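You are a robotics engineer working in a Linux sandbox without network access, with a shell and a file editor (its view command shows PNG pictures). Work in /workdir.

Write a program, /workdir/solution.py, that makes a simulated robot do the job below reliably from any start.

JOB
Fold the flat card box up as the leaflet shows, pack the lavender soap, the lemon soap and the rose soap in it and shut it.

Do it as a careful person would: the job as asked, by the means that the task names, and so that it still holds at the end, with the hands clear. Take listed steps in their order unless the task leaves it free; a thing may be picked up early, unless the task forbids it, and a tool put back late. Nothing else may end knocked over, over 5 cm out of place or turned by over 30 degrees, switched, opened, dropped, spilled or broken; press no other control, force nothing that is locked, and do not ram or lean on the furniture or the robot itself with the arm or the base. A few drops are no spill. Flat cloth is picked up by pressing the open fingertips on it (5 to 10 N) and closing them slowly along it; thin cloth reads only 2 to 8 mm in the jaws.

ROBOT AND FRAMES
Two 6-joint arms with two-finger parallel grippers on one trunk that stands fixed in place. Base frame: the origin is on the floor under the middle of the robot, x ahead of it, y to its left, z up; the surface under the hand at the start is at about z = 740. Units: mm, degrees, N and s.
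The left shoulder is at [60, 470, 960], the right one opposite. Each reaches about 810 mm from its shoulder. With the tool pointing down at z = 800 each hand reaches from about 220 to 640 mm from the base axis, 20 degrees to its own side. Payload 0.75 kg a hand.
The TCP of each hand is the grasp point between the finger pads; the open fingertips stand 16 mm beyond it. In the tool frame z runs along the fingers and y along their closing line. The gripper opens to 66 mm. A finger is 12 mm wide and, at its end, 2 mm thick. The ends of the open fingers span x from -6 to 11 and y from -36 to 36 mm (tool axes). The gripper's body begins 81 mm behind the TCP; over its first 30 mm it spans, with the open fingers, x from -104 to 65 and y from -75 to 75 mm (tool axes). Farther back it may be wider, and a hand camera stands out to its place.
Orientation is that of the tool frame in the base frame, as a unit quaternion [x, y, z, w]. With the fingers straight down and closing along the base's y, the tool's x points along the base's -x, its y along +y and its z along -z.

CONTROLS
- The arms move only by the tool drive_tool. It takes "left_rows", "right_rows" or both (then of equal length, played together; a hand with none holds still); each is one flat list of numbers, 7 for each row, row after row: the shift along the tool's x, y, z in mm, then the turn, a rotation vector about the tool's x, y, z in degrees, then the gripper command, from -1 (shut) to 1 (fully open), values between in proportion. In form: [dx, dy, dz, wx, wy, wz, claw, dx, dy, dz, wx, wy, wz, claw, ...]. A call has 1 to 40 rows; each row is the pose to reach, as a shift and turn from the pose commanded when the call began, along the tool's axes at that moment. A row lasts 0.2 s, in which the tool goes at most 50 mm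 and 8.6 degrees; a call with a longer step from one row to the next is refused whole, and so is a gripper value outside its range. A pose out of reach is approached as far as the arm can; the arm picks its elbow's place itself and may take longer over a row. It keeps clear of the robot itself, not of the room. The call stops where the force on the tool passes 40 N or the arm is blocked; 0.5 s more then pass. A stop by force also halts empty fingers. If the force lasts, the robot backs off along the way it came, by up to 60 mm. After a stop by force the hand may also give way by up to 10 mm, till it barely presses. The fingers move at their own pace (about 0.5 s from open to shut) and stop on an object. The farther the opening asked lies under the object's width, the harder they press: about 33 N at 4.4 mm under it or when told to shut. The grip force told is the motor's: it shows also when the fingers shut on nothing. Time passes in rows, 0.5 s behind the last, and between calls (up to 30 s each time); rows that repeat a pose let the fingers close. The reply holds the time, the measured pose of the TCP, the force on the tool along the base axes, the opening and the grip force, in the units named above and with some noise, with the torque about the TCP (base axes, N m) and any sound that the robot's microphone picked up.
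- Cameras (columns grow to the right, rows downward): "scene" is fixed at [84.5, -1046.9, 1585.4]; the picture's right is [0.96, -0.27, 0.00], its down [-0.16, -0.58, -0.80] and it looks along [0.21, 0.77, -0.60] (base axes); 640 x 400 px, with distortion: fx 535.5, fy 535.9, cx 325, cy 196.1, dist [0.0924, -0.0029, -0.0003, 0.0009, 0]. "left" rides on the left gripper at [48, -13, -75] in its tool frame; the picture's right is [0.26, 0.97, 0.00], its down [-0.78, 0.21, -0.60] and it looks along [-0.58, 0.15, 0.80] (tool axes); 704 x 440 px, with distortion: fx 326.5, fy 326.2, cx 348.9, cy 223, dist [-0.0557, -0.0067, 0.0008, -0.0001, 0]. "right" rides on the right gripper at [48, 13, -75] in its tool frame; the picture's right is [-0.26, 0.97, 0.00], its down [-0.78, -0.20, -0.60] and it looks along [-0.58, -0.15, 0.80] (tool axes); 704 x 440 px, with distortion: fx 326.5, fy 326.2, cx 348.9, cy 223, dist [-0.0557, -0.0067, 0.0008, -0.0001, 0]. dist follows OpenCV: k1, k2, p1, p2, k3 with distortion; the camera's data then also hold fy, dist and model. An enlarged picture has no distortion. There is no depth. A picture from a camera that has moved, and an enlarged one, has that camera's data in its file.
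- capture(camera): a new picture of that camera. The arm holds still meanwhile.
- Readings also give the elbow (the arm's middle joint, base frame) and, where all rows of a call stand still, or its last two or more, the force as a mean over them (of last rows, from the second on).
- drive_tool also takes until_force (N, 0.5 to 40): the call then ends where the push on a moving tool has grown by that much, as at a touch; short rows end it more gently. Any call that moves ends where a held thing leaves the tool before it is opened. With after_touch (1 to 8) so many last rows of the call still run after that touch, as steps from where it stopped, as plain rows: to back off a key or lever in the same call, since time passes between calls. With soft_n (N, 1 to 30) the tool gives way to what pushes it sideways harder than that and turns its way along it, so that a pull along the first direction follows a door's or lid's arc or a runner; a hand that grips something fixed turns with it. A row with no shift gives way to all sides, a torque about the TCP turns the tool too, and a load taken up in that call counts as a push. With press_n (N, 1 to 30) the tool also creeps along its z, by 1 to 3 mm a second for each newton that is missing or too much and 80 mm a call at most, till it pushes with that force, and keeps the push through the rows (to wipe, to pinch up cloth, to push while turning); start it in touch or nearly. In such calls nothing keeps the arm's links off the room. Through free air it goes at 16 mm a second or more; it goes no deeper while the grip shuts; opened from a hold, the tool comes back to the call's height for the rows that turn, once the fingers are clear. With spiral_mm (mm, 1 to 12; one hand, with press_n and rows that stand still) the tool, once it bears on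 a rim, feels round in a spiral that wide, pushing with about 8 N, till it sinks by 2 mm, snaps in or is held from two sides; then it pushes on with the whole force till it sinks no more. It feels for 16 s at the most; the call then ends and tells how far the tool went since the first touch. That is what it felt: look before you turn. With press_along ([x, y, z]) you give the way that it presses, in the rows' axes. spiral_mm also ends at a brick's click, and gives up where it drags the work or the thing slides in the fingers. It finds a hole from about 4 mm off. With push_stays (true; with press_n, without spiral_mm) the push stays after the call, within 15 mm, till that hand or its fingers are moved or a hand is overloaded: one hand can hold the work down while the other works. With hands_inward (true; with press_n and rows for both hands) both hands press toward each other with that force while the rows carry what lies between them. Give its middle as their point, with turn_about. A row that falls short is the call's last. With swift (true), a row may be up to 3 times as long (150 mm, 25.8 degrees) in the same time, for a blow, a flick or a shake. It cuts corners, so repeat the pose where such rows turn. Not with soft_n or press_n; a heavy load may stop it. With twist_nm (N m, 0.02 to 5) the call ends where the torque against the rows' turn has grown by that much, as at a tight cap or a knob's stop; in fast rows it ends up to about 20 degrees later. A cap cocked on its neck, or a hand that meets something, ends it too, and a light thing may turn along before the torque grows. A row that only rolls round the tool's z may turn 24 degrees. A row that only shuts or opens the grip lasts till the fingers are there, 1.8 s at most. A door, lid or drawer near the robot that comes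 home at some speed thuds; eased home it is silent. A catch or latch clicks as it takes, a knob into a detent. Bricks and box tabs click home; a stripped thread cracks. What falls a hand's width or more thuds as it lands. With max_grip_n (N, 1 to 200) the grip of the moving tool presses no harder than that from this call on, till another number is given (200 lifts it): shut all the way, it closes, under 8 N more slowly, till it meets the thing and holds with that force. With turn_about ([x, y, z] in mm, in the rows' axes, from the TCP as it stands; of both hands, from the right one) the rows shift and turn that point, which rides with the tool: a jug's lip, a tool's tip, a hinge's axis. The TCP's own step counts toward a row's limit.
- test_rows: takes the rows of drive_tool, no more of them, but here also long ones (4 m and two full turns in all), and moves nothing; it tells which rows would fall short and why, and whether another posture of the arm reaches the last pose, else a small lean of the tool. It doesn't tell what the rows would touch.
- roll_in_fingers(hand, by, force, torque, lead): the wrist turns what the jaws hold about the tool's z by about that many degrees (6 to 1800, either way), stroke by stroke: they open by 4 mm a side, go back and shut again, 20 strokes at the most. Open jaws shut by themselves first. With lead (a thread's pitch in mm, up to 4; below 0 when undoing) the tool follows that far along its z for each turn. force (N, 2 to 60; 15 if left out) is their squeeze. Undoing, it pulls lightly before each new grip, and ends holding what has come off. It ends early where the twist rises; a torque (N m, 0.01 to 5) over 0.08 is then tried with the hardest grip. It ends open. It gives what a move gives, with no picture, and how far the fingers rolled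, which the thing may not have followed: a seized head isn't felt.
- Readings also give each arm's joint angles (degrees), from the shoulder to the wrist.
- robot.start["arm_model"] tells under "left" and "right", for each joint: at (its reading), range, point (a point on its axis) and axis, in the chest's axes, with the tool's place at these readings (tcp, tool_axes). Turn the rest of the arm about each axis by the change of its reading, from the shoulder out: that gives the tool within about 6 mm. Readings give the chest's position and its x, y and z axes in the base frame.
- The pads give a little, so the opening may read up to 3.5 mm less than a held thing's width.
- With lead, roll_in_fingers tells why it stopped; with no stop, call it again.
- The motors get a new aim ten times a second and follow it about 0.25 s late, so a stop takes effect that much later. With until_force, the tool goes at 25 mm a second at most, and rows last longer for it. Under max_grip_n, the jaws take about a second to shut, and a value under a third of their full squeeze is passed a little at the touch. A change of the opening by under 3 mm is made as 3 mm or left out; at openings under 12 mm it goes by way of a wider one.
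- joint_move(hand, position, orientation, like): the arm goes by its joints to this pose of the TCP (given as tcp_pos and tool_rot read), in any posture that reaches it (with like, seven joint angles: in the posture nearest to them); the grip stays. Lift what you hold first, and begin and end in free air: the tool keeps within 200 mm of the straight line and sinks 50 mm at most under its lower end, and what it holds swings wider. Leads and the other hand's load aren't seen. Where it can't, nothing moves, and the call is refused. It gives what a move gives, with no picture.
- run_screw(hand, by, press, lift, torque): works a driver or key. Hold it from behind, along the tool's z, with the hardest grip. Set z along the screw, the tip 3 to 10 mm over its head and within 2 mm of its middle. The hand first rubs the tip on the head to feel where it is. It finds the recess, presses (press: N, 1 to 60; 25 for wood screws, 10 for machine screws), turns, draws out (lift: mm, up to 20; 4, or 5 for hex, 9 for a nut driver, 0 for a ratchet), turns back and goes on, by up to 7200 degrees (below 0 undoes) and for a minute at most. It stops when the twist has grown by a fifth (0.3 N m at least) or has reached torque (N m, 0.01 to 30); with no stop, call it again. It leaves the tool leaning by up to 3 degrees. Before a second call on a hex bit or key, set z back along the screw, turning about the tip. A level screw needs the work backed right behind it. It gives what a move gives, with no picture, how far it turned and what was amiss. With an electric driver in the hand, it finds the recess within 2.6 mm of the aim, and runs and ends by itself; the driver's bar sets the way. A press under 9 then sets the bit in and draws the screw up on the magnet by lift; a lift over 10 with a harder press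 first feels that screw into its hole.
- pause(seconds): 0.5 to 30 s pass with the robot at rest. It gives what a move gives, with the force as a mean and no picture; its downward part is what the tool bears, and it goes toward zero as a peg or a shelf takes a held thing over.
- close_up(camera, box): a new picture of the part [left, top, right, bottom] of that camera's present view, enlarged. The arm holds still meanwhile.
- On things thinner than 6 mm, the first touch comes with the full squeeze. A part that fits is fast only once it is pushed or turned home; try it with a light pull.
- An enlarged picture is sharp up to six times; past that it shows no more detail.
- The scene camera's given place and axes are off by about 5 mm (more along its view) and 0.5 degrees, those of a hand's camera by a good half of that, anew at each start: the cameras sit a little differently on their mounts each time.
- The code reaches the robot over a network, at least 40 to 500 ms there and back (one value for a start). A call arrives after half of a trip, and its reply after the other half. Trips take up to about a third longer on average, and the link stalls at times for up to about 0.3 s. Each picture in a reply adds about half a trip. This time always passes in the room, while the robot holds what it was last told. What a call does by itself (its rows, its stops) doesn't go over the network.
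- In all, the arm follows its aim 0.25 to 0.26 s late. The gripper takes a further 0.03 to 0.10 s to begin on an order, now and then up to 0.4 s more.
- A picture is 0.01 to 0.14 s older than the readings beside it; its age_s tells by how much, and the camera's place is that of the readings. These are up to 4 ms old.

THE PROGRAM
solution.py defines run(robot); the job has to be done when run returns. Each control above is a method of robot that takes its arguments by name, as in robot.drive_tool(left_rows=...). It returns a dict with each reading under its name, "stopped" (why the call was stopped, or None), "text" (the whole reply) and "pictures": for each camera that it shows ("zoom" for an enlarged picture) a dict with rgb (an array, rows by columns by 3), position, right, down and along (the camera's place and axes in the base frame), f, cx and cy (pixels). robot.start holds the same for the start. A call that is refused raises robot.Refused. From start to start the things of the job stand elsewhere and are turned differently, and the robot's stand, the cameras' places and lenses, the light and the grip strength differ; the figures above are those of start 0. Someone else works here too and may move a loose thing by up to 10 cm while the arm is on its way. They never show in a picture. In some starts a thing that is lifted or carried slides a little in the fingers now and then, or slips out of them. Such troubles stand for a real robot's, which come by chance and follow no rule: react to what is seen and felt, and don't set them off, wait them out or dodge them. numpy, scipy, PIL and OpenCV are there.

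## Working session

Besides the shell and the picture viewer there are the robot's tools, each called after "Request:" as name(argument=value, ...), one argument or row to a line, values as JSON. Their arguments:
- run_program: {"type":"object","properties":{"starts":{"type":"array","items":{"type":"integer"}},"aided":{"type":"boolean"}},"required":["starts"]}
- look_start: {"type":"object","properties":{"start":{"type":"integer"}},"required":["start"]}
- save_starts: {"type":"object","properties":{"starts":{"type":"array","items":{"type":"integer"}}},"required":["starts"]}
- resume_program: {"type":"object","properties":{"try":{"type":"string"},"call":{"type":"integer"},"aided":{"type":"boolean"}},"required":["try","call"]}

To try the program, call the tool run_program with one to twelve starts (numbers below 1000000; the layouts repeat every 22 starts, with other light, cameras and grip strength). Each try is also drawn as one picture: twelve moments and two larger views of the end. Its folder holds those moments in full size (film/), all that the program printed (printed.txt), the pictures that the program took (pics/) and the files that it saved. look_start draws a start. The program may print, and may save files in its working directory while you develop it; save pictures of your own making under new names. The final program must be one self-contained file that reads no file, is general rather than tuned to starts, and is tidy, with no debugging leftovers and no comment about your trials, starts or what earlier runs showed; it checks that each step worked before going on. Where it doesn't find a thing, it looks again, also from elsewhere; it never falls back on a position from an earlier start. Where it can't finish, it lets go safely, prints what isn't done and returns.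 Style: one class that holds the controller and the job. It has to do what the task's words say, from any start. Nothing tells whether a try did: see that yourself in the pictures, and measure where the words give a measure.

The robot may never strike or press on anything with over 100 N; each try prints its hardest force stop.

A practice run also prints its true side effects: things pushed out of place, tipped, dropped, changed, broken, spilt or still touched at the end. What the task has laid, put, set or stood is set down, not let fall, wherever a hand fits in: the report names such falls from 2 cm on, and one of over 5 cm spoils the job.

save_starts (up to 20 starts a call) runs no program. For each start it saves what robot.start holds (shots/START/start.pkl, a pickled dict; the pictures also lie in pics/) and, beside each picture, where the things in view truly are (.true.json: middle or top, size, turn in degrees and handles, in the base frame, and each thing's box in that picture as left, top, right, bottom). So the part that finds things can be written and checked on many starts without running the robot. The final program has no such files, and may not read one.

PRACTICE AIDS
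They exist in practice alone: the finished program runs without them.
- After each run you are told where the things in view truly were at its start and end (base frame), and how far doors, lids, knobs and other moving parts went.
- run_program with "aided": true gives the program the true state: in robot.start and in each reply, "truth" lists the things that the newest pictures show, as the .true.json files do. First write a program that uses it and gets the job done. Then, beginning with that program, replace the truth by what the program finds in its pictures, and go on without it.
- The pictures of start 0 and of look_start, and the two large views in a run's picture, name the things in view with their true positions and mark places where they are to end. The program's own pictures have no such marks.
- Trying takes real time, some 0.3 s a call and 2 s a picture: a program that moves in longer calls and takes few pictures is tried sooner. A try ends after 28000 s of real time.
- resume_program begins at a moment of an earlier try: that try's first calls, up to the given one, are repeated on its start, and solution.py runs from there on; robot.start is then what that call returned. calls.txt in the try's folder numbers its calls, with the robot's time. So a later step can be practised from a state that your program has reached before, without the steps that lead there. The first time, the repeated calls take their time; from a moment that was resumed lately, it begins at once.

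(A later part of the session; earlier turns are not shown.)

Request:
resume_program(
  try="048_start1",
  call=230,
  aided=true,
)

```text
start 1: the program ran to its end; ended at 672 s after 28 calls; force stops 0; side effects: soap box is still touched; picture: runs/050_start1/film.png
truly, at the start (base frame, mm): flat card box middle [339.0, -127.0, 741.0], turned 135.0 degrees; lavender soap middle [496.0, 158.0, 761.0], turned -131.0 degrees; flat card box inside top [338.0, -129.0, 743.0], turned 135.0 degrees; lemon soap middle [553.0, 102.0, 761.0], turned -136.0 degrees; rose soap middle [610.0, 46.0, 761.0], turned -130.0 degrees; flat card box left side middle [421.0, -209.0, 741.0], turned to 0.0 degrees (shut 90.0, open 0.0); flat card box left back ear middle [336.0, -294.0, 741.0], turned to 0.0 degrees (shut 90.0, open 0.0); flat card box left front ear middle [507.0, -123.0, 741.0], turned to -0.0 degrees (shut 90.0, open 0.0); flat card box back wall middle [254.0, -213.0, 741.0], turned to -0.0 degrees (shut 90.0, open 0.0); flat card box right front ear middle [344.0, 41.0, 741.0], turned to -0.0 degrees (shut 90.0, open 0.0); flat card box front wall middle [425.0, -42.0, 741.0], turned to -0.0 degrees (shut 90.0, open 0.0); card box leaflet middle [556.0, -477.0, 873.0], turned -126.0 degrees; flat card box left lid wing middle [245.0, -372.0, 741.0], turned to 0.0 degrees (shut 90.0, open 0.0); flat card box wall top middle [444.0, -23.0, 741.0], turned to -0.0 degrees (shut 90.0, open 0.0); flat card box inner wall middle [463.0, -4.0, 741.0], turned to 0.0 degrees (shut 90.0, open 0.0); flat card box right side middle [257.0, -46.0, 741.0], turned to 0.0 degrees (shut 90.0, open 0.0)
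truly, at the end (base frame, mm): flat card box middle [388.0, -124.0, 741.0], turned 159.0 degrees; lavender soap middle [496.0, 158.0, 761.0], turned -131.0 degrees; flat card box inside top [387.0, -126.0, 743.0], turned 159.0 degrees; lemon soap middle [553.0, 102.0, 761.0], turned -136.0 degrees; rose soap middle [610.0, 46.0, 761.0], turned -130.0 degrees; flat card box wall top middle [422.0, -37.0, 790.0], turned to 80.2 degrees (shut 90.0, open 0.0); flat card box left back ear middle [414.0, -235.0, 765.0], turned to 88.6 degrees (shut 90.0, open 0.0); flat card box inner wall middle [420.0, -41.0, 767.0], turned to 98.8 degrees (shut 90.0, open 0.0); flat card box front wall middle [423.0, -34.0, 766.0], turned to 89.5 degrees (shut 90.0, open 0.0); flat card box back wall middle [344.0, -237.0, 742.0], turned to 0.2 degrees (shut 90.0, open 0.0); flat card box left side middle [473.0, -157.0, 766.0], turned to 90.1 degrees (shut 90.0, open 0.0); flat card box left front ear middle [480.0, -60.0, 765.0], turned to 89.6 degrees (shut 90.0, open 0.0); flat card box right back ear middle [293.0, -190.0, 765.0], turned to 86.0 degrees (shut 90.0, open 0.0); flat card box right side middle [303.0, -91.0, 766.0], turned to 90.5 degrees (shut 90.0, open 0.0); flat card box lid middle [302.0, -344.0, 742.0], turned to -0.2 degrees (shut 90.0, open 0.0); flat card box left lid wing middle [400.0, -386.0, 742.0], turned to 0.3 degrees (shut 90.0, open 0.0)
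truly, parts that move: flat card box left side turns from 90 (shut) to 0 (open) degrees: 0 at the start, 0 to 90.1 on the way, 90.1 at the end; flat card box left back ear turns from 90 (shut) to 0 (open) degrees: 0 at the start, 0 to 88.6 on the way, 88.6 at the end; flat card box left front ear turns from 90 (shut) to 0 (open) degrees: -0 at the start, -0 to 89.6 on the way, 89.6 at the end; flat card box back wall turns from 90 (shut) to 0 (open) degrees: -0 at the start, -0 to 0.2 on the way, 0.2 at the end; flat card box right front ear turns from 90 (shut) to 0 (open) degrees: -0 at the start, -0 to -0 on the way, -0 at the end; flat card box front wall turns from 90 (shut) to 0 (open) degrees: -0 at the start, -0 to 90 on the way, 89.5 at the end; flat card box left lid wing turns from 90 (shut) to 0 (open) degrees: 0 at the start, 0 to 0.3 on the way, 0.3 at the end; flat card box wall top turns from 90 (shut) to 0 (open) degrees: -0 at the start, -0 to 80.4 on the way, 80.2 at the end
plan 10.0 left hold [ 30. -60.   3.] tilt 3 q [  57.9   58.7   51.1  -10.5   58.6 -138.3] [38.8 35.8 98.1  4.4 46.8 39. ]
    [200, 0] err [ 0.1 -0.4 -0.6] ex 0.0 F 12 gap 30.3 [89.8, 69.6, 108.5, 89.6, None, 90.1, 90.5]
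    [200, 0] err [-1.2  0.7 -1.5] ex 0.0 F 3 gap 30.3 [89.8, 69.7, 108.4, 89.6, None, 90.1, 90.5]
    [200, 0] err [-1.6 -1.6 -1.9] ex 0.0 F 5 gap 8.1 [90.0, 71.0, 109.2, 89.6, None, 90.1, 90.5]
    [20, 0] err [-1.5 -1.5 -2. ] ex 0.0 F 11 gap 8.5 [89.9, 71.2, 108.9, 89.6, None, 90.1, 90.5]
    [14, 0] err [-1.6 -1.5 -1.9] ex 0.0 F 10 gap 8.5 [89.9, 71.4, 108.8, 89.6, None, 90.1, 90.5]
    [10, 0] err [-1.6 -1.5 -1.9] ex 0.0 F 9 gap 8.9 [89.9, 71.5, 108.7, 89.6, None, 90.1, 90.5]
    [10, 8] err [-1.3 -1.6 -2.4] ex 0.0 F 11 gap 8.9 [89.8, 75.5, 104.8, 89.6, None, 90.1, 90.5]
  ! 658.2 None {'heard': 'click, click'}
    [10, 14] err [-1.8 -1.7 -3.3] ex 0.0 F 15 gap 8.9 [89.6, 80.3, 100.1, 89.6, None, 90.1, 90.5]
    [10, 18] err [-2.8 -1.6 -6.5] ex 0.0 F 18 gap 9.2 [89.6, 80.4, 100.1, 89.6, None, 90.1, 90.5]
    [7, 10] err [-3.7 -1.4 -7.7] ex 0.0 F 11 gap 8.9 [89.6, 80.4, 100.1, 89.6, None, 90.1, 90.5]
    [7, 0] err [-3.8 -1.2 -7.5] ex 0.0 F 8 gap 8.9 [89.6, 80.4, 100.1, 89.6, None, 90.1, 90.5]
    [200, 0] err [-3.4  0.9 -7.4] ex 0.0 F 4 gap 20.0 [89.5, 80.2, 98.9, 89.6, None, 90.1, 90.5]
    [200, 0] err [-1.2 -0.6 -2. ] ex 0.0 F 5 gap 20.0 [89.5, 80.2, 98.8, 89.6, None, 90.1, 90.5]

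  truth  [388.0, -124.0, 741.0] 159.0 0 {'wt': 80, 'lbe': 89, 'iw': 99, 'fw': 90, 'ls': 90, 'lfe': 90, 'rbe': 86, 'rs': 90}
   model [ 384.6 -119.8  742.5  -20.8] {'s+': 90, 's-': 90, 'fe+': 90, 'fe-': 90, 'be+': 89, 'be-': 86, 'fwl': 90, 'wtp': 70, 'iwl': 109} t 670.5
checkpoint roll call 258 t 670.5
end t 670.5 real 105
```

```bash
cd /workdir; ls; wc -l src/*.py *.py
```

```text
__pycache__
body.py
build.sh
cal1.pkl
cal1.py
cal2.py
cal3.py
cal4.py
cal5.py
ctl.py
dev.py
devj.py
dry.py
exp.py
exp_front.py
feas.py
flat.py
kfit.py
kin.py
last.sh
old_drag.txt
ov.py
pics
r.sh
runs
shots
sol.py
solution.py
src
start0
sumr.py
tools.py
v
   203 src/1_geo.py
   288 src/2_ctl.py
   240 src/3_vis.py
   186 src/4_plan.py
   103 src/5_fold.py
    80 src/6_move.py
    12 body.py
    15 cal1.py
    26 cal2.py
    22 cal3.py
    21 cal4.py
    39 cal5.py
    73 ctl.py
    15 dev.py
    88 devj.py
    20 dry.py
    93 exp.py
    23 exp_front.py
    35 feas.py
    44 flat.py
     8 kfit.py
    38 kin.py
    16 ov.py
  1100 sol.py
    18 solution.py
     0 sumr.py
    26 tools.py
  2832 total
```

```bash
cd /workdir; cat src/1_geo.py src/2_ctl.py
```

```text
"""Folds a flat card box as its leaflet shows, packs three soaps in it and shuts it.

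Poses are 4 x 4 matrices in mm, angles are in degrees. The box's own frame lies under the middle
of its floor, with y toward the front wall and z up.
"""
import heapq
import re
from collections import namedtuple
from itertools import product

import cv2
import numpy as np
from scipy.ndimage import distance_transform_edt, map_coordinates
from scipy.optimize import least_squares
from scipy.spatial.transform import Rotation


def rotation(axis, degrees):
    c, s = np.cos(np.radians(degrees)), np.sin(np.radians(degrees))
    i, j = (axis + 1) % 3, (axis + 2) % 3
    m = np.zeros(np.shape(degrees) + (4, 4))
    m[..., 3, 3] = m[..., axis, axis] = 1
    m[..., i, i] = m[..., j, j] = c
    m[..., j, i], m[..., i, j] = s, -s
    return m


def rx(degrees):
    return rotation(0, degrees)


def ry(degrees):
    return rotation(1, degrees)


def rz(degrees):
    return rotation(2, degrees)


def shift(x, y, z):
    m = np.eye(4)
    m[:3, 3] = x, y, z
    return m


inv = np.linalg.inv


def apply(pose, points):
    return np.asarray(points, float) @ np.swapaxes(pose[..., :3, :3], -1, -2) + (
        pose[..., None, :3, 3] if np.ndim(points) > 1 else pose[..., :3, 3])


def unit(v):
    return v / (np.linalg.norm(v, axis=-1, keepdims=True) + 1e-9)


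def to_vector(pose):
    """A pose as shift and rotation vector."""
    return np.r_[pose[:3, 3], Rotation.from_matrix(pose[:3, :3]).as_rotvec(degrees=True)]


def to_pose(vector):
    pose = shift(*vector[:3])
    pose[:3, :3] = cv2.Rodrigues(np.radians(vector[3:6]))[0]
    return pose


def blend(a, b, t):
    return a @ to_pose(t * to_vector(inv(a) @ b))


def heading(v):
    return np.degrees(np.arctan2(v[..., 1], v[..., 0]))


def pointing(azimuth, tilt, roll):
    """The tool's orientation when it points down, tilted toward an azimuth."""
    return rz(azimuth) @ ry(180 - tilt) @ rz(roll)


def distance_map(blocked):
    """Each square's distance from the blocked ones, below zero among them."""
    return (distance_transform_edt(~blocked) - distance_transform_edt(blocked)) * CELL


# The arms.
HANDS = ('left', 'right')
OTHER = {'left': 'right', 'right': 'left'}
SIGN = {'left': -1, 'right': 1}
SHOULDER = {'left': np.array([60, 470, 960.]), 'right': np.array([60, -470, 960.])}
UPPER_ARM, FOREARM, WRIST = (59.55, 0, 300), 300, 199.7
JOINT_MIN = np.array([-175, -104, 2, -175, -105, -175.])
JOINT_MAX = np.array([175, 70, 178, 175, 126, 175.])
JOINT_FRICTION = np.array([.23, .75, .55, .2, .2, .4])      # degrees by which a joint trails
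JOINT_STIFFNESS = np.array([1.33, 4.3, 3.7, 1.05, 1.25, .5])  # N m per degree
PLATE_FRONT, PLATE_BOTTOM, PLATE_TOP = 171, 773, 833        # the plate that carries the arms
TIP = np.array([2.5, 0, 16.])                               # between the fingertips, tool frame
OPEN = 66.

# Spheres (x, y, z, radius) that fill a finger and the rest of a hand, in the tool frame.
FINGER = np.array([(2.5, 1.5, 12, 4), (-.5, 3.5, 5, 4.5), (5.5, 3.5, 5, 4.5), (-3, 6, -5, 6), (7, 6, -5, 6),
                   (-6, 9, -16, 8), (9, 9, -16, 8), (-10, 12, -28, 10), (12, 12, -28, 10),
                   (-14, 15, -42, 12), (15, 15, -42, 12), (-17, 16, -58, 13), (17, 16, -58, 13)])
PALM = np.array([(x, y, -90, 18) for x in (-7, 7) for y in (-61, -37, -12, 12, 37, 61)]
                + [(55, -13, -86, 18), (55, 13, -86, 18), (32, 0, -103, 22), (-92, 0, -118, 35),
                   (-52, 0, -122, 24), (-4, -14, -115, 33), (-4, 14, -115, 33)])
CUFF = np.array([(0, 0, z, 38) for z in (-152, -180, -205)])
FINGERS = np.stack([FINGER, FINGER * [1, -1, 1, 1]], 1).reshape(-1, 4)
SLEEVE = np.array([(0, 0, z, 36) for z in range(0, FOREARM, 45)])      # in the forearm's frame
RADII = np.vstack([FINGERS, PALM, CUFF, SLEEVE])[:, 3]

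# The table, and a map of it in small squares.
TABLE, TALLEST, CELL = 740., 280., 5.
MAP = np.stack(np.meshgrid(np.arange(-100, 900, CELL), np.arange(-800, 800, CELL), TABLE, indexing='ij'), -1)[:, :, 0]

# The card: each panel with its parent, its hinge's middle, the heading from the hinge to the
# panel's far edge, and its outline, all as they lie in the flat blank.
CARD = 3.
Panel = namedtuple('Panel', 'parent hinge heading outline')


def both_halves(half):
    return half + [(-x, y) for x, y in reversed(half)]


def mirrored_pair(name, parent, hinge, head, outline):
    return {name + end: Panel(parent and parent.replace('*', end), (s * hinge[0], hinge[1]),
                              90 + s * (head - 90), [(s * x, y) for x, y in outline[::s]])
            for end, s in (('+', 1), ('-', -1))}


PANELS = {
    'floor': Panel(None, (0, 0), 0, both_halves([(91.5, -96.5), (91.5, 96.5)])),
    **mirrored_pair('side', 'floor', (91.5, 0), 0, [(91.5, -93), (139.2, -93), (139.2, 93), (91.5, 93)]),
    **mirrored_pair('front ear', 'side*', (115, 93), 90,
                    [(94.3, 93), (137.3, 93), (137.3, 133.3), (127.2, 153.2), (94.3, 153.2)]),
    **mirrored_pair('back ear', 'side*', (115, -93.5), -90,
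                    [(94.3, -148), (127.3, -148), (137.3, -128), (137.3, -93), (94.3, -93)]),
    'front wall': Panel('floor', (0, 96.5), 90, both_halves([(92.5, 96.5), (92.5, 144.5)])),
    'wall top': Panel('front wall', (0, 144.5), 90, both_halves([(88.7, 144.5), (88.5, 151.5)])),
    'inner wall': Panel('wall top', (0, 151.5), 90, both_halves([
        (88.4, 151.5), (85.9, 197.3), (67.7, 197.3), (66, 200.3), (34, 200.3), (32.3, 197.3)])),
    'back wall': Panel('floor', (0, -96.5), -90, both_halves([(91.3, -145), (91.3, -96.5)])),
    'lid': Panel('back wall', (0, -145), -90, both_halves([(87.5, -327), (87.5, -145)])),
    **mirrored_pair('wing', 'lid', (87.3, -240), 0,
                    [(87.5, -319.8), (126.7, -304.8), (126.7, -194.5), (121.8, -184), (116.1, -174),
                     (110, -165), (103, -157.2), (95, -151.9), (87.5, -150.3)]),
    'flap': Panel('lid', (0, -327), -90, both_halves([(70.3, -366.6), (81.5, -327)])),
}
NAMES = list(PANELS)
# A hinge's frame has x toward the panel's far edge and y along the crease.
HINGE = {n: shift(*p.hinge, CARD / 2) @ rz(p.heading) for n, p in PANELS.items()}
LOCAL = {n: apply(inv(HINGE[n]), [(x, y, CARD / 2) for x, y in p.outline]) for n, p in PANELS.items()}
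LENGTH = {n: LOCAL[n][:, 0].max() for n in NAMES}
EXTENT = np.array([[LOCAL[n].min(0), LOCAL[n].max(0)] for n in NAMES])
LINK = {n: inv(HINGE[p.parent]) @ HINGE[n] for n, p in PANELS.items() if p.parent}
# Panels that hang on one another, and how much each crease bends while the first stays below ELASTIC degrees.
CHAINS = {'front wall': {'front wall': 1, 'wall top': .9, 'inner wall': .85},
          'back wall': {'back wall': 1, 'lid': .85, 'flap': .2}}
ELASTIC = 12.
INNER_EDGE = 45.8       # the inner wall's length beside its tabs
FLOOR_SPOTS = list(product(range(-60, 61, 30), repeat=2))


def rim_samples():
    """Points along the panels' edges: panel number, point, direction along the edge and out of it."""
    found = []
    for number, name in enumerate(NAMES):
        for a, b in zip(LOCAL[name], np.roll(LOCAL[name], -1, 0)):
            along = unit(b - a)
            found += [(number, a + along * t, along, np.cross(along, [0, 0, 1]))
                      for t in np.arange(2.5, np.linalg.norm(b - a) - 2, 4)]
    return [np.array(column) for column in zip(*found)]


RIM_PANEL, RIM_POINT, RIM_ALONG, RIM_OUT = rim_samples()

# A picture without distortion, its camera, and its pixels sorted by colour.
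View = namedtuple('View', 'rgb lens pose warmth table card')
# A waypoint: the tool's pose, the opening, and the force that the fingertips are to exert.
Way = namedtuple('Way', 'pose gap force', defaults=[(0., 0., 0.)])
# A waypoint in the box's frame, with its speed (none: a rest), the hinges' angles there, the
# direction in which a lag is to be made up by more force, and the limit of the jaws' squeeze.
Key = namedtuple('Key', 'pose gap force speed angles track squeeze', defaults=[(0., 0., 0.), 60., {}, None, 200.])
# A step: its optional lists of keys, each with the spots to hold the floor at, and the panels that move.
Step = namedtuple('Step', 'options moving')
# One way of doing a step: the working hand and its keys, and how the other hand holds the card.
Plan = namedtuple('Plan', 'margin hand keys hold')
UP = np.array([0, 0, 1.])


def tip_at(point, orientation, gap=0., finger=0):
    """The tool's pose that puts one fingertip (+1 or -1), or the spot between them, at a point."""
    pose = orientation.copy()
    pose[..., :3, 3] = point - orientation[..., :3, :3] @ (TIP + [0, finger * gap / 2, 0])
    return pose


class Trouble(Exception):
    """A step could not be made as planned."""


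class BoxPacker:
    """The controller of the two arms and the job."""

    def __init__(self, robot):
        self.robot = robot
        self.joints = {}                                    # as read
        self.read(robot.start)
        self.offset = {h: np.zeros(6) for h in HANDS}       # true joint angles less those read
        self.mount0 = {h: inv(self.fk(h, self.joints[h])) @ self.camera_pose(robot.start['pictures'][h])
                       for h in HANDS}
        self.mount = dict(self.mount0)
        self.optics = {h: (self.lens(robot.start['pictures'][h]), robot.start['pictures'][h]['rgb'].shape[1::-1])
                       for h in HANDS}
        self.aim = dict(self.joints)                        # where the joints are wanted
        self.commanded = {h: self.fk(h, self.joints[h]) for h in HANDS}
        self.slip = {h: np.zeros(6) for h in HANDS}         # which way each joint moved last
        self.gap = {h: OPEN for h in HANDS}
        self.force = {h: np.zeros(3) for h in HANDS}
        self.holding = {}                                   # the poses in which hands press on the card
        self.box = shift(0, 0, TABLE)
        self.angles = dict.fromkeys(NAMES, 0.)
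        self.room = self.tall = None
        self.solids = []
        self.random = np.random.default_rng(0)

    # ------------------------------------------------------------------ kinematics

    @staticmethod
    def links(hand, q):
        """The frames of the six joints and of the tool."""
        s = SIGN[hand]
        frames = [shift(*SHOULDER[hand]) @ rz(s * q[..., 0])]
        for step in (ry(q[..., 1]), shift(*UPPER_ARM) @ ry(q[..., 2]), shift(0, 0, FOREARM) @ rz(s * q[..., 3]),
                     ry(q[..., 4]), rz(s * q[..., 5]), shift(0, 0, WRIST)):
            frames.append(frames[-1] @ step)
        return frames

    def fk(self, hand, q):
        return self.links(hand, q)[-1]

    @staticmethod
    def ik(hand, pose):
        """Joint angles with the elbow up and the wrist bent down; NaN where out of reach."""
        s, upper = SIGN[hand], np.linalg.norm(UPPER_ARM)
        wrist = pose[..., :3, 3] - pose[..., :3, 2] * WRIST - SHOULDER[hand]
        cos = ((wrist ** 2).sum(-1) - upper ** 2 - FOREARM ** 2) / (2 * upper * FOREARM)
        bend = np.arccos(np.where(abs(cos) <= 1, cos, np.nan))
        crank = np.arctan2(UPPER_ARM[0], UPPER_ARM[2])
        q2 = np.degrees(np.arctan2(np.hypot(wrist[..., 0], wrist[..., 1]), wrist[..., 2]) - crank
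                        - np.arctan2(FOREARM * np.sin(bend), upper + FOREARM * np.cos(bend)))
        q3 = np.degrees(bend + crank)
        w = ry(-q2 - q3) @ rz(-heading(wrist)) @ pose
        return np.stack([s * heading(wrist), q2, q3, s * heading(w[..., :2, 2]),
                         np.degrees(np.arccos(np.clip(w[..., 2, 2], -1, 1))),
                         s * heading(w[..., 2, :2] * [-1, 1])], -1)

    def yielding(self, hand, q, force):
        """How far the soft joints give under a force that the fingertips exert."""
        frames, s = self.links(hand, q), SIGN[hand]
        axes = np.stack([k * f[..., :3, i] for f, i, k in zip(frames, (2, 1, 1, 2, 1, 2), (s, 1, 1, s, 1, s))], -2)
        arms = apply(frames[-1], TIP)[..., None, :] - np.stack([f[..., :3, 3] for f in frames[:6]], -2)
        return (np.cross(axes, arms) * np.asarray(force)[..., None, :]).sum(-1) / 1000 / JOINT_STIFFNESS

    @staticmethod
    def sag(q):
        return np.array([0, -.43 - np.sin(np.radians(q[1] + 11.2)), -.55, 0, 0, 0])

    def tool(self, hand):
        """Where the tool truly is."""
        return self.fk(hand, self.joints[hand] + self.offset[hand])

    def wanted(self, hand):
        return self.aim[hand] + self.offset[hand]

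    # ------------------------------------------------------------------ driving the arms

    def read(self, reply):
        self.reply = reply
        for hand in HANDS:
            coarse = np.delete(np.array(reply[hand + '_joint angles'], float), 2)
            pose = shift(*reply[hand + '_tcp_pos'])
            pose[:3, :3] = Rotation.from_quat(reply[hand + '_tool_rot']).as_matrix()
            fine = self.ik(hand, pose)
            self.joints[hand] = fine if abs(fine - coarse).max() < 1 else coarse

    def settle(self, hand, q):
        """Commands true joint angles outright, so that the commanded pose is known again."""
        q = q - self.offset[hand]
        pose = self.fk(hand, q + self.sag(q))
        self.read(self.robot.joint_move(hand=hand, position=list(pose[:3, 3]), like=list(np.insert(q, 2, 0)),
                                        orientation=list(Rotation.from_matrix(pose[:3, :3]).as_quat())))
        self.commanded[hand], self.aim[hand], self.force[hand] = pose, q, np.zeros(3)
        self.slip[hand] = np.clip((q - self.joints[hand]) / JOINT_FRICTION, -1, 1)

    def move(self, paths, speed=60., turn=30., **options):
        """Moves each hand in straight lines through its waypoints, all hands in step."""
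        now = {h: Way(self.fk(h, self.wanted(h)), self.gap[h], self.force[h]) for h in paths}
        rows = []
        for k in range(max(map(len, paths.values()))):
            goal = {h: path[min(k, len(path) - 1)] for h, path in paths.items()}
            steps = 1
            for h in paths:
                d = to_vector(inv(now[h].pose) @ goal[h].pose)
                steps = max(steps, 5 * np.linalg.norm(d[:3]) / speed, 5 * np.linalg.norm(d[3:]) / turn,
                            abs(goal[h].gap - now[h].gap) / 20,
                            np.linalg.norm(np.subtract(goal[h].force, now[h].force)) / 2.5)
            for t in np.linspace(0, 1, int(np.ceil(steps - .01)) + 1)[1:]:
                rows.append({h: (self.ik(h, blend(now[h].pose, goal[h].pose, t)),
                                 now[h].gap + t * (goal[h].gap - now[h].gap),
                                 now[h].force + t * np.subtract(goal[h].force, now[h].force)) for h in paths})
            now = goal
        self.play(rows, **options)

    def play(self, rows, **options):
        """Drives through rows of (true joint angles, opening, force), making up for sag, friction and give."""
        hands = list(rows[0])
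        if not all(((q > JOINT_MIN) & (q < JOINT_MAX)).all() for row in rows for q, _, _ in row.values()):
            raise Trouble('a move is out of reach')
        goals = []
        for row in rows:
            goals.append({})
            for h, (true, self.gap[h], self.force[h]) in row.items():
                q = true - self.offset[h]
                self.slip[h] = np.clip(self.slip[h] + (q - self.aim[h]) / .08, -1, 1)
                self.aim[h] = q
                goals[-1][h] = self.fk(h, q + self.sag(q) + JOINT_FRICTION * self.slip[h]
                                       + self.yielding(h, true, self.force[h])), self.gap[h]
        while goals:
            goals = self.drive(goals, options)

    def drive(self, goals, options):
        """Sends as many rows of (commanded pose, opening) as one call takes, and returns the others."""
        hands, last, rows = list(goals[0]), self.commanded, []
        for goal in goals:
            d = np.array([to_vector(inv(last[h]) @ goal[h][0]) for h in hands])
            parts = int(max(np.linalg.norm(d[:, :3], axis=1).max() / 48, np.linalg.norm(d[:, 3:], axis=1).max() / 8.3))
            rows += [{h: (blend(last[h], goal[h][0], t), goal[h][1]) for h in hands}
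                     for t in np.linspace(0, 1, parts + 2)[1:]]
            last = {h: goal[h][0] for h in hands}
        flat = {h + '_rows': [round(float(v), 4) for row in rows[:40] for v in
                              (*to_vector(inv(self.commanded[h]) @ row[h][0]), np.clip(2 * row[h][1] / OPEN - 1, -1, 1))]
                for h in hands}
        self.read(self.robot.drive_tool(**flat, **options))
        why = self.reply['stopped'] or next((v for k, v in self.reply.items() if 'out of reach' in k), None)
        if not why:
            self.commanded.update({h: rows[:40][-1][h][0] for h in hands})
            return rows[40:]
        self.commanded.update({h: self.fk(h, self.joints[h]) for h in hands})
        if slipped := re.search(r'row (\d+).*left the tool', why):
            return rows[int(slipped[1]):] or rows[-1:]
        for h in hands:
            self.aim[h], self.force[h] = self.joints[h], np.zeros(3)
        raise Trouble(why)

    # ------------------------------------------------------------------ keeping clear

    def panel_frames(self, box=None, **angles):
        """Each panel's frame: its hinge's frame, turned with the panel."""
        angles = {**self.angles, **angles}
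        frames = {'floor': (self.box if box is None else box) @ HINGE['floor']}
        for name in NAMES[1:]:
            frames[name] = frames[PANELS[name].parent] @ LINK[name] @ ry(-angles[name])
        return frames

    def spheres(self, hand, q, gap):
        """Centres and radii of spheres that fill an arm: fingers, palm, then the links."""
        frames = self.links(hand, q)
        own = np.vstack([FINGERS, PALM, CUFF])
        spread = np.zeros((len(own), 3))
        spread[:len(FINGERS), 1] = np.sign(FINGERS[:, 1]) / 2
        centres = apply(frames[-1], own[:, :3] + spread * np.asarray(gap)[..., None, None])
        return np.concatenate([centres, apply(frames[2], SLEEVE[:, :3])], -2), RADII

    def off_robot(self, hand, q):
        """How far an arm keeps from the robot's plate and its own shoulder."""
        centres, radii = self.spheres(hand, q, OPEN)
        ahead = centres[..., 0] - PLATE_FRONT
        above = np.maximum(centres[..., 2] - PLATE_TOP, PLATE_BOTTOM - centres[..., 2])
        plate = np.hypot(np.maximum(ahead, 0), np.maximum(above, 0)) + np.minimum(np.maximum(ahead, above), 0) - 6
        shoulder = np.linalg.norm(centres - np.clip(centres, SHOULDER[hand] - 130 * UP, SHOULDER[hand]), axis=-1) - 90
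        return (np.minimum(plate, shoulder) - radii).min(-1)

    def clearance(self, hand, q, gap, panels=None, tips=0):
        """How far an arm keeps from the robot, the table, things on it and the given panels.

        So many spheres at the fingers' ends may touch the table and the panels."""
        centres, radii = self.spheres(hand, q, gap)
        height = centres[..., 2] - self.box[2, 3]
        room = np.maximum(self.lookup(self.tall, centres) + np.maximum(height - 60, 0) / 4, height - TALLEST)
        room[..., tips:] = np.minimum(room, height)[..., tips:]
        for pose, half in self.solids:
            room = np.minimum(room, np.linalg.norm(np.maximum(abs(apply(inv(pose), centres)) - half, 0), axis=-1))
        for name, frame in (panels or {}).items():
            local, (low, high) = apply(inv(frame), centres[..., tips:, :]), EXTENT[NAMES.index(name)]
            room[..., tips:] = np.minimum(room[..., tips:], np.linalg.norm(
                local - np.clip(local, low, high), axis=-1) - CARD / 2)
        return np.minimum((room - radii).min(-1), self.off_robot(hand, q))

    @staticmethod
    def between(a, b, links_only=False):
        """The room between the spheres of two arms."""
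        a, b = a.astype(np.float32), b.astype(np.float32)
        square = (a ** 2).sum(-1)[..., None] + (b ** 2).sum(-1)[..., None, :] - 2 * a @ np.swapaxes(b, -1, -2)
        room = np.sqrt(np.maximum(square, 0)) - (RADII + RADII[:, None]).astype(np.float32)
        if links_only:
            room[..., :len(FINGERS) + len(PALM), :len(FINGERS) + len(PALM)] = np.inf
        return room.min((-1, -2))

    def apart(self, hand, q, gap):
        """How far an arm keeps from the other one."""
        other = OTHER[hand]
        return self.between(self.spheres(hand, q, gap)[0], self.spheres(other, self.wanted(other), self.gap[other])[0])

    @staticmethod
    def ease(q):
        """How far joint angles keep from their limits and from awkward postures, scaled to compare with mm."""
        low, high = np.array([-120, -90, 26, -140, 14, -172]), np.array([120, 68, 172, 140, 122, 172])
        return np.nan_to_num((np.minimum(q - low, high - q) * [2, 4, 1.5, 1, 1.2, 2]).min(-1), nan=-99)

    def travel(self, hand, way):
        """Takes a free hand to a waypoint by a path in joint space that touches nothing."""
        panels, start, goal = self.panel_frames(), self.wanted(hand), self.ik(hand, way.pose)

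        def room(q, gap):
            return np.minimum(self.clearance(hand, q, gap, panels), self.apart(hand, q, gap))

        if self.gap[hand] != way.gap and room(start, way.gap) < min(12, room(start, self.gap[hand]) - 1):
            gap = self.gap[hand]
        else:
            gap = way.gap
        ends = room(np.array([start, goal]), gap) - 3
        nodes = [start, goal, self.ik(hand, self.park_pose(hand))]
        for q, rise in product((start, goal), (50, 110, 200)):
            nodes.append(self.ik(hand, shift(0, 0, rise) @ self.fk(hand, q)))
        nodes = np.array(nodes)
        nodes = np.vstack([nodes, nodes[self.random.integers(len(nodes), size=120)]
                           + self.random.normal(size=(120, 6)) * [15, 15, 15, 15, 15, 50]])
        usable = (self.ease(nodes) > 0) & (room(nodes, gap) > 20)
        usable[:2] = True
        nodes = nodes[usable]

        def free(a, b):
            q = np.linspace(nodes[a], nodes[b], int(abs(nodes[a] - nodes[b]).max() / 2) + 3)
            middles = self.fk(hand, q)[:, :3, 3]
            needed = np.min([end + np.linalg.norm(middles - self.fk(hand, nodes[i])[:3, 3], axis=1) / 8
                             for i, end in enumerate(ends)], axis=0)
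            return (room(q, gap) > np.minimum(needed, 20)).all()

        def length(a, b):
            return np.linalg.norm((nodes[a] - nodes[b]) * [2, 2, 1.5, 1, 1, 1]) + 10

        queue, seen = [(0., 0., [0])], set()
        while queue:
            _, cost, path = heapq.heappop(queue)
            if path[-1] in seen or len(path) > 1 and not free(*path[-2:]):
                continue
            if path[-1] == 1:
                break
            seen.add(path[-1])
            for n in set(range(len(nodes))) - seen:
                more = cost + length(path[-1], n)
                heapq.heappush(queue, (more + length(n, 1), more, path + [n]))
        else:
            raise Trouble(f'the {hand} hand finds no free path')
        rows = []
        for a, b in zip(nodes[path], nodes[path[1:]]):
            poses = self.fk(hand, np.linspace(a, b, 11))
            d = np.array([to_vector(step) for step in inv(poses[:-1]) @ poses[1:]])
            steps = max(np.linalg.norm(d[:, :3], axis=1).max() / 4.2, np.linalg.norm(d[:, 3:], axis=1).max() / .75)
            rows += [*np.linspace(a, b, int(steps) + 2)[1:], b]
        self.play([{hand: (q, gap, np.zeros(3))} for q in rows] + [{hand: (goal, way.gap, np.zeros(3))}])

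    @staticmethod
    def park_pose(hand):
        return shift(340, -440 * SIGN[hand], 1060) @ pointing(10 * SIGN[hand], 0, 0)

    def park(self, *hands):
        """Takes hands out of the way, the higher one first."""
        for hand in sorted(hands, key=lambda hand: -self.tool(hand)[2, 3]):
            if abs(self.wanted(hand) - self.ik(hand, self.park_pose(hand))).max() > 1:
                self.travel(hand, Way(self.park_pose(hand), self.gap[hand]))

    @staticmethod
    def lookup(grid, points):
        """A map's values under points."""
        index = np.moveaxis(np.nan_to_num(points[..., :2] - MAP[0, 0, :2]), -1, 0) / CELL
        return map_coordinates(grid, index, order=1, mode='nearest')
```

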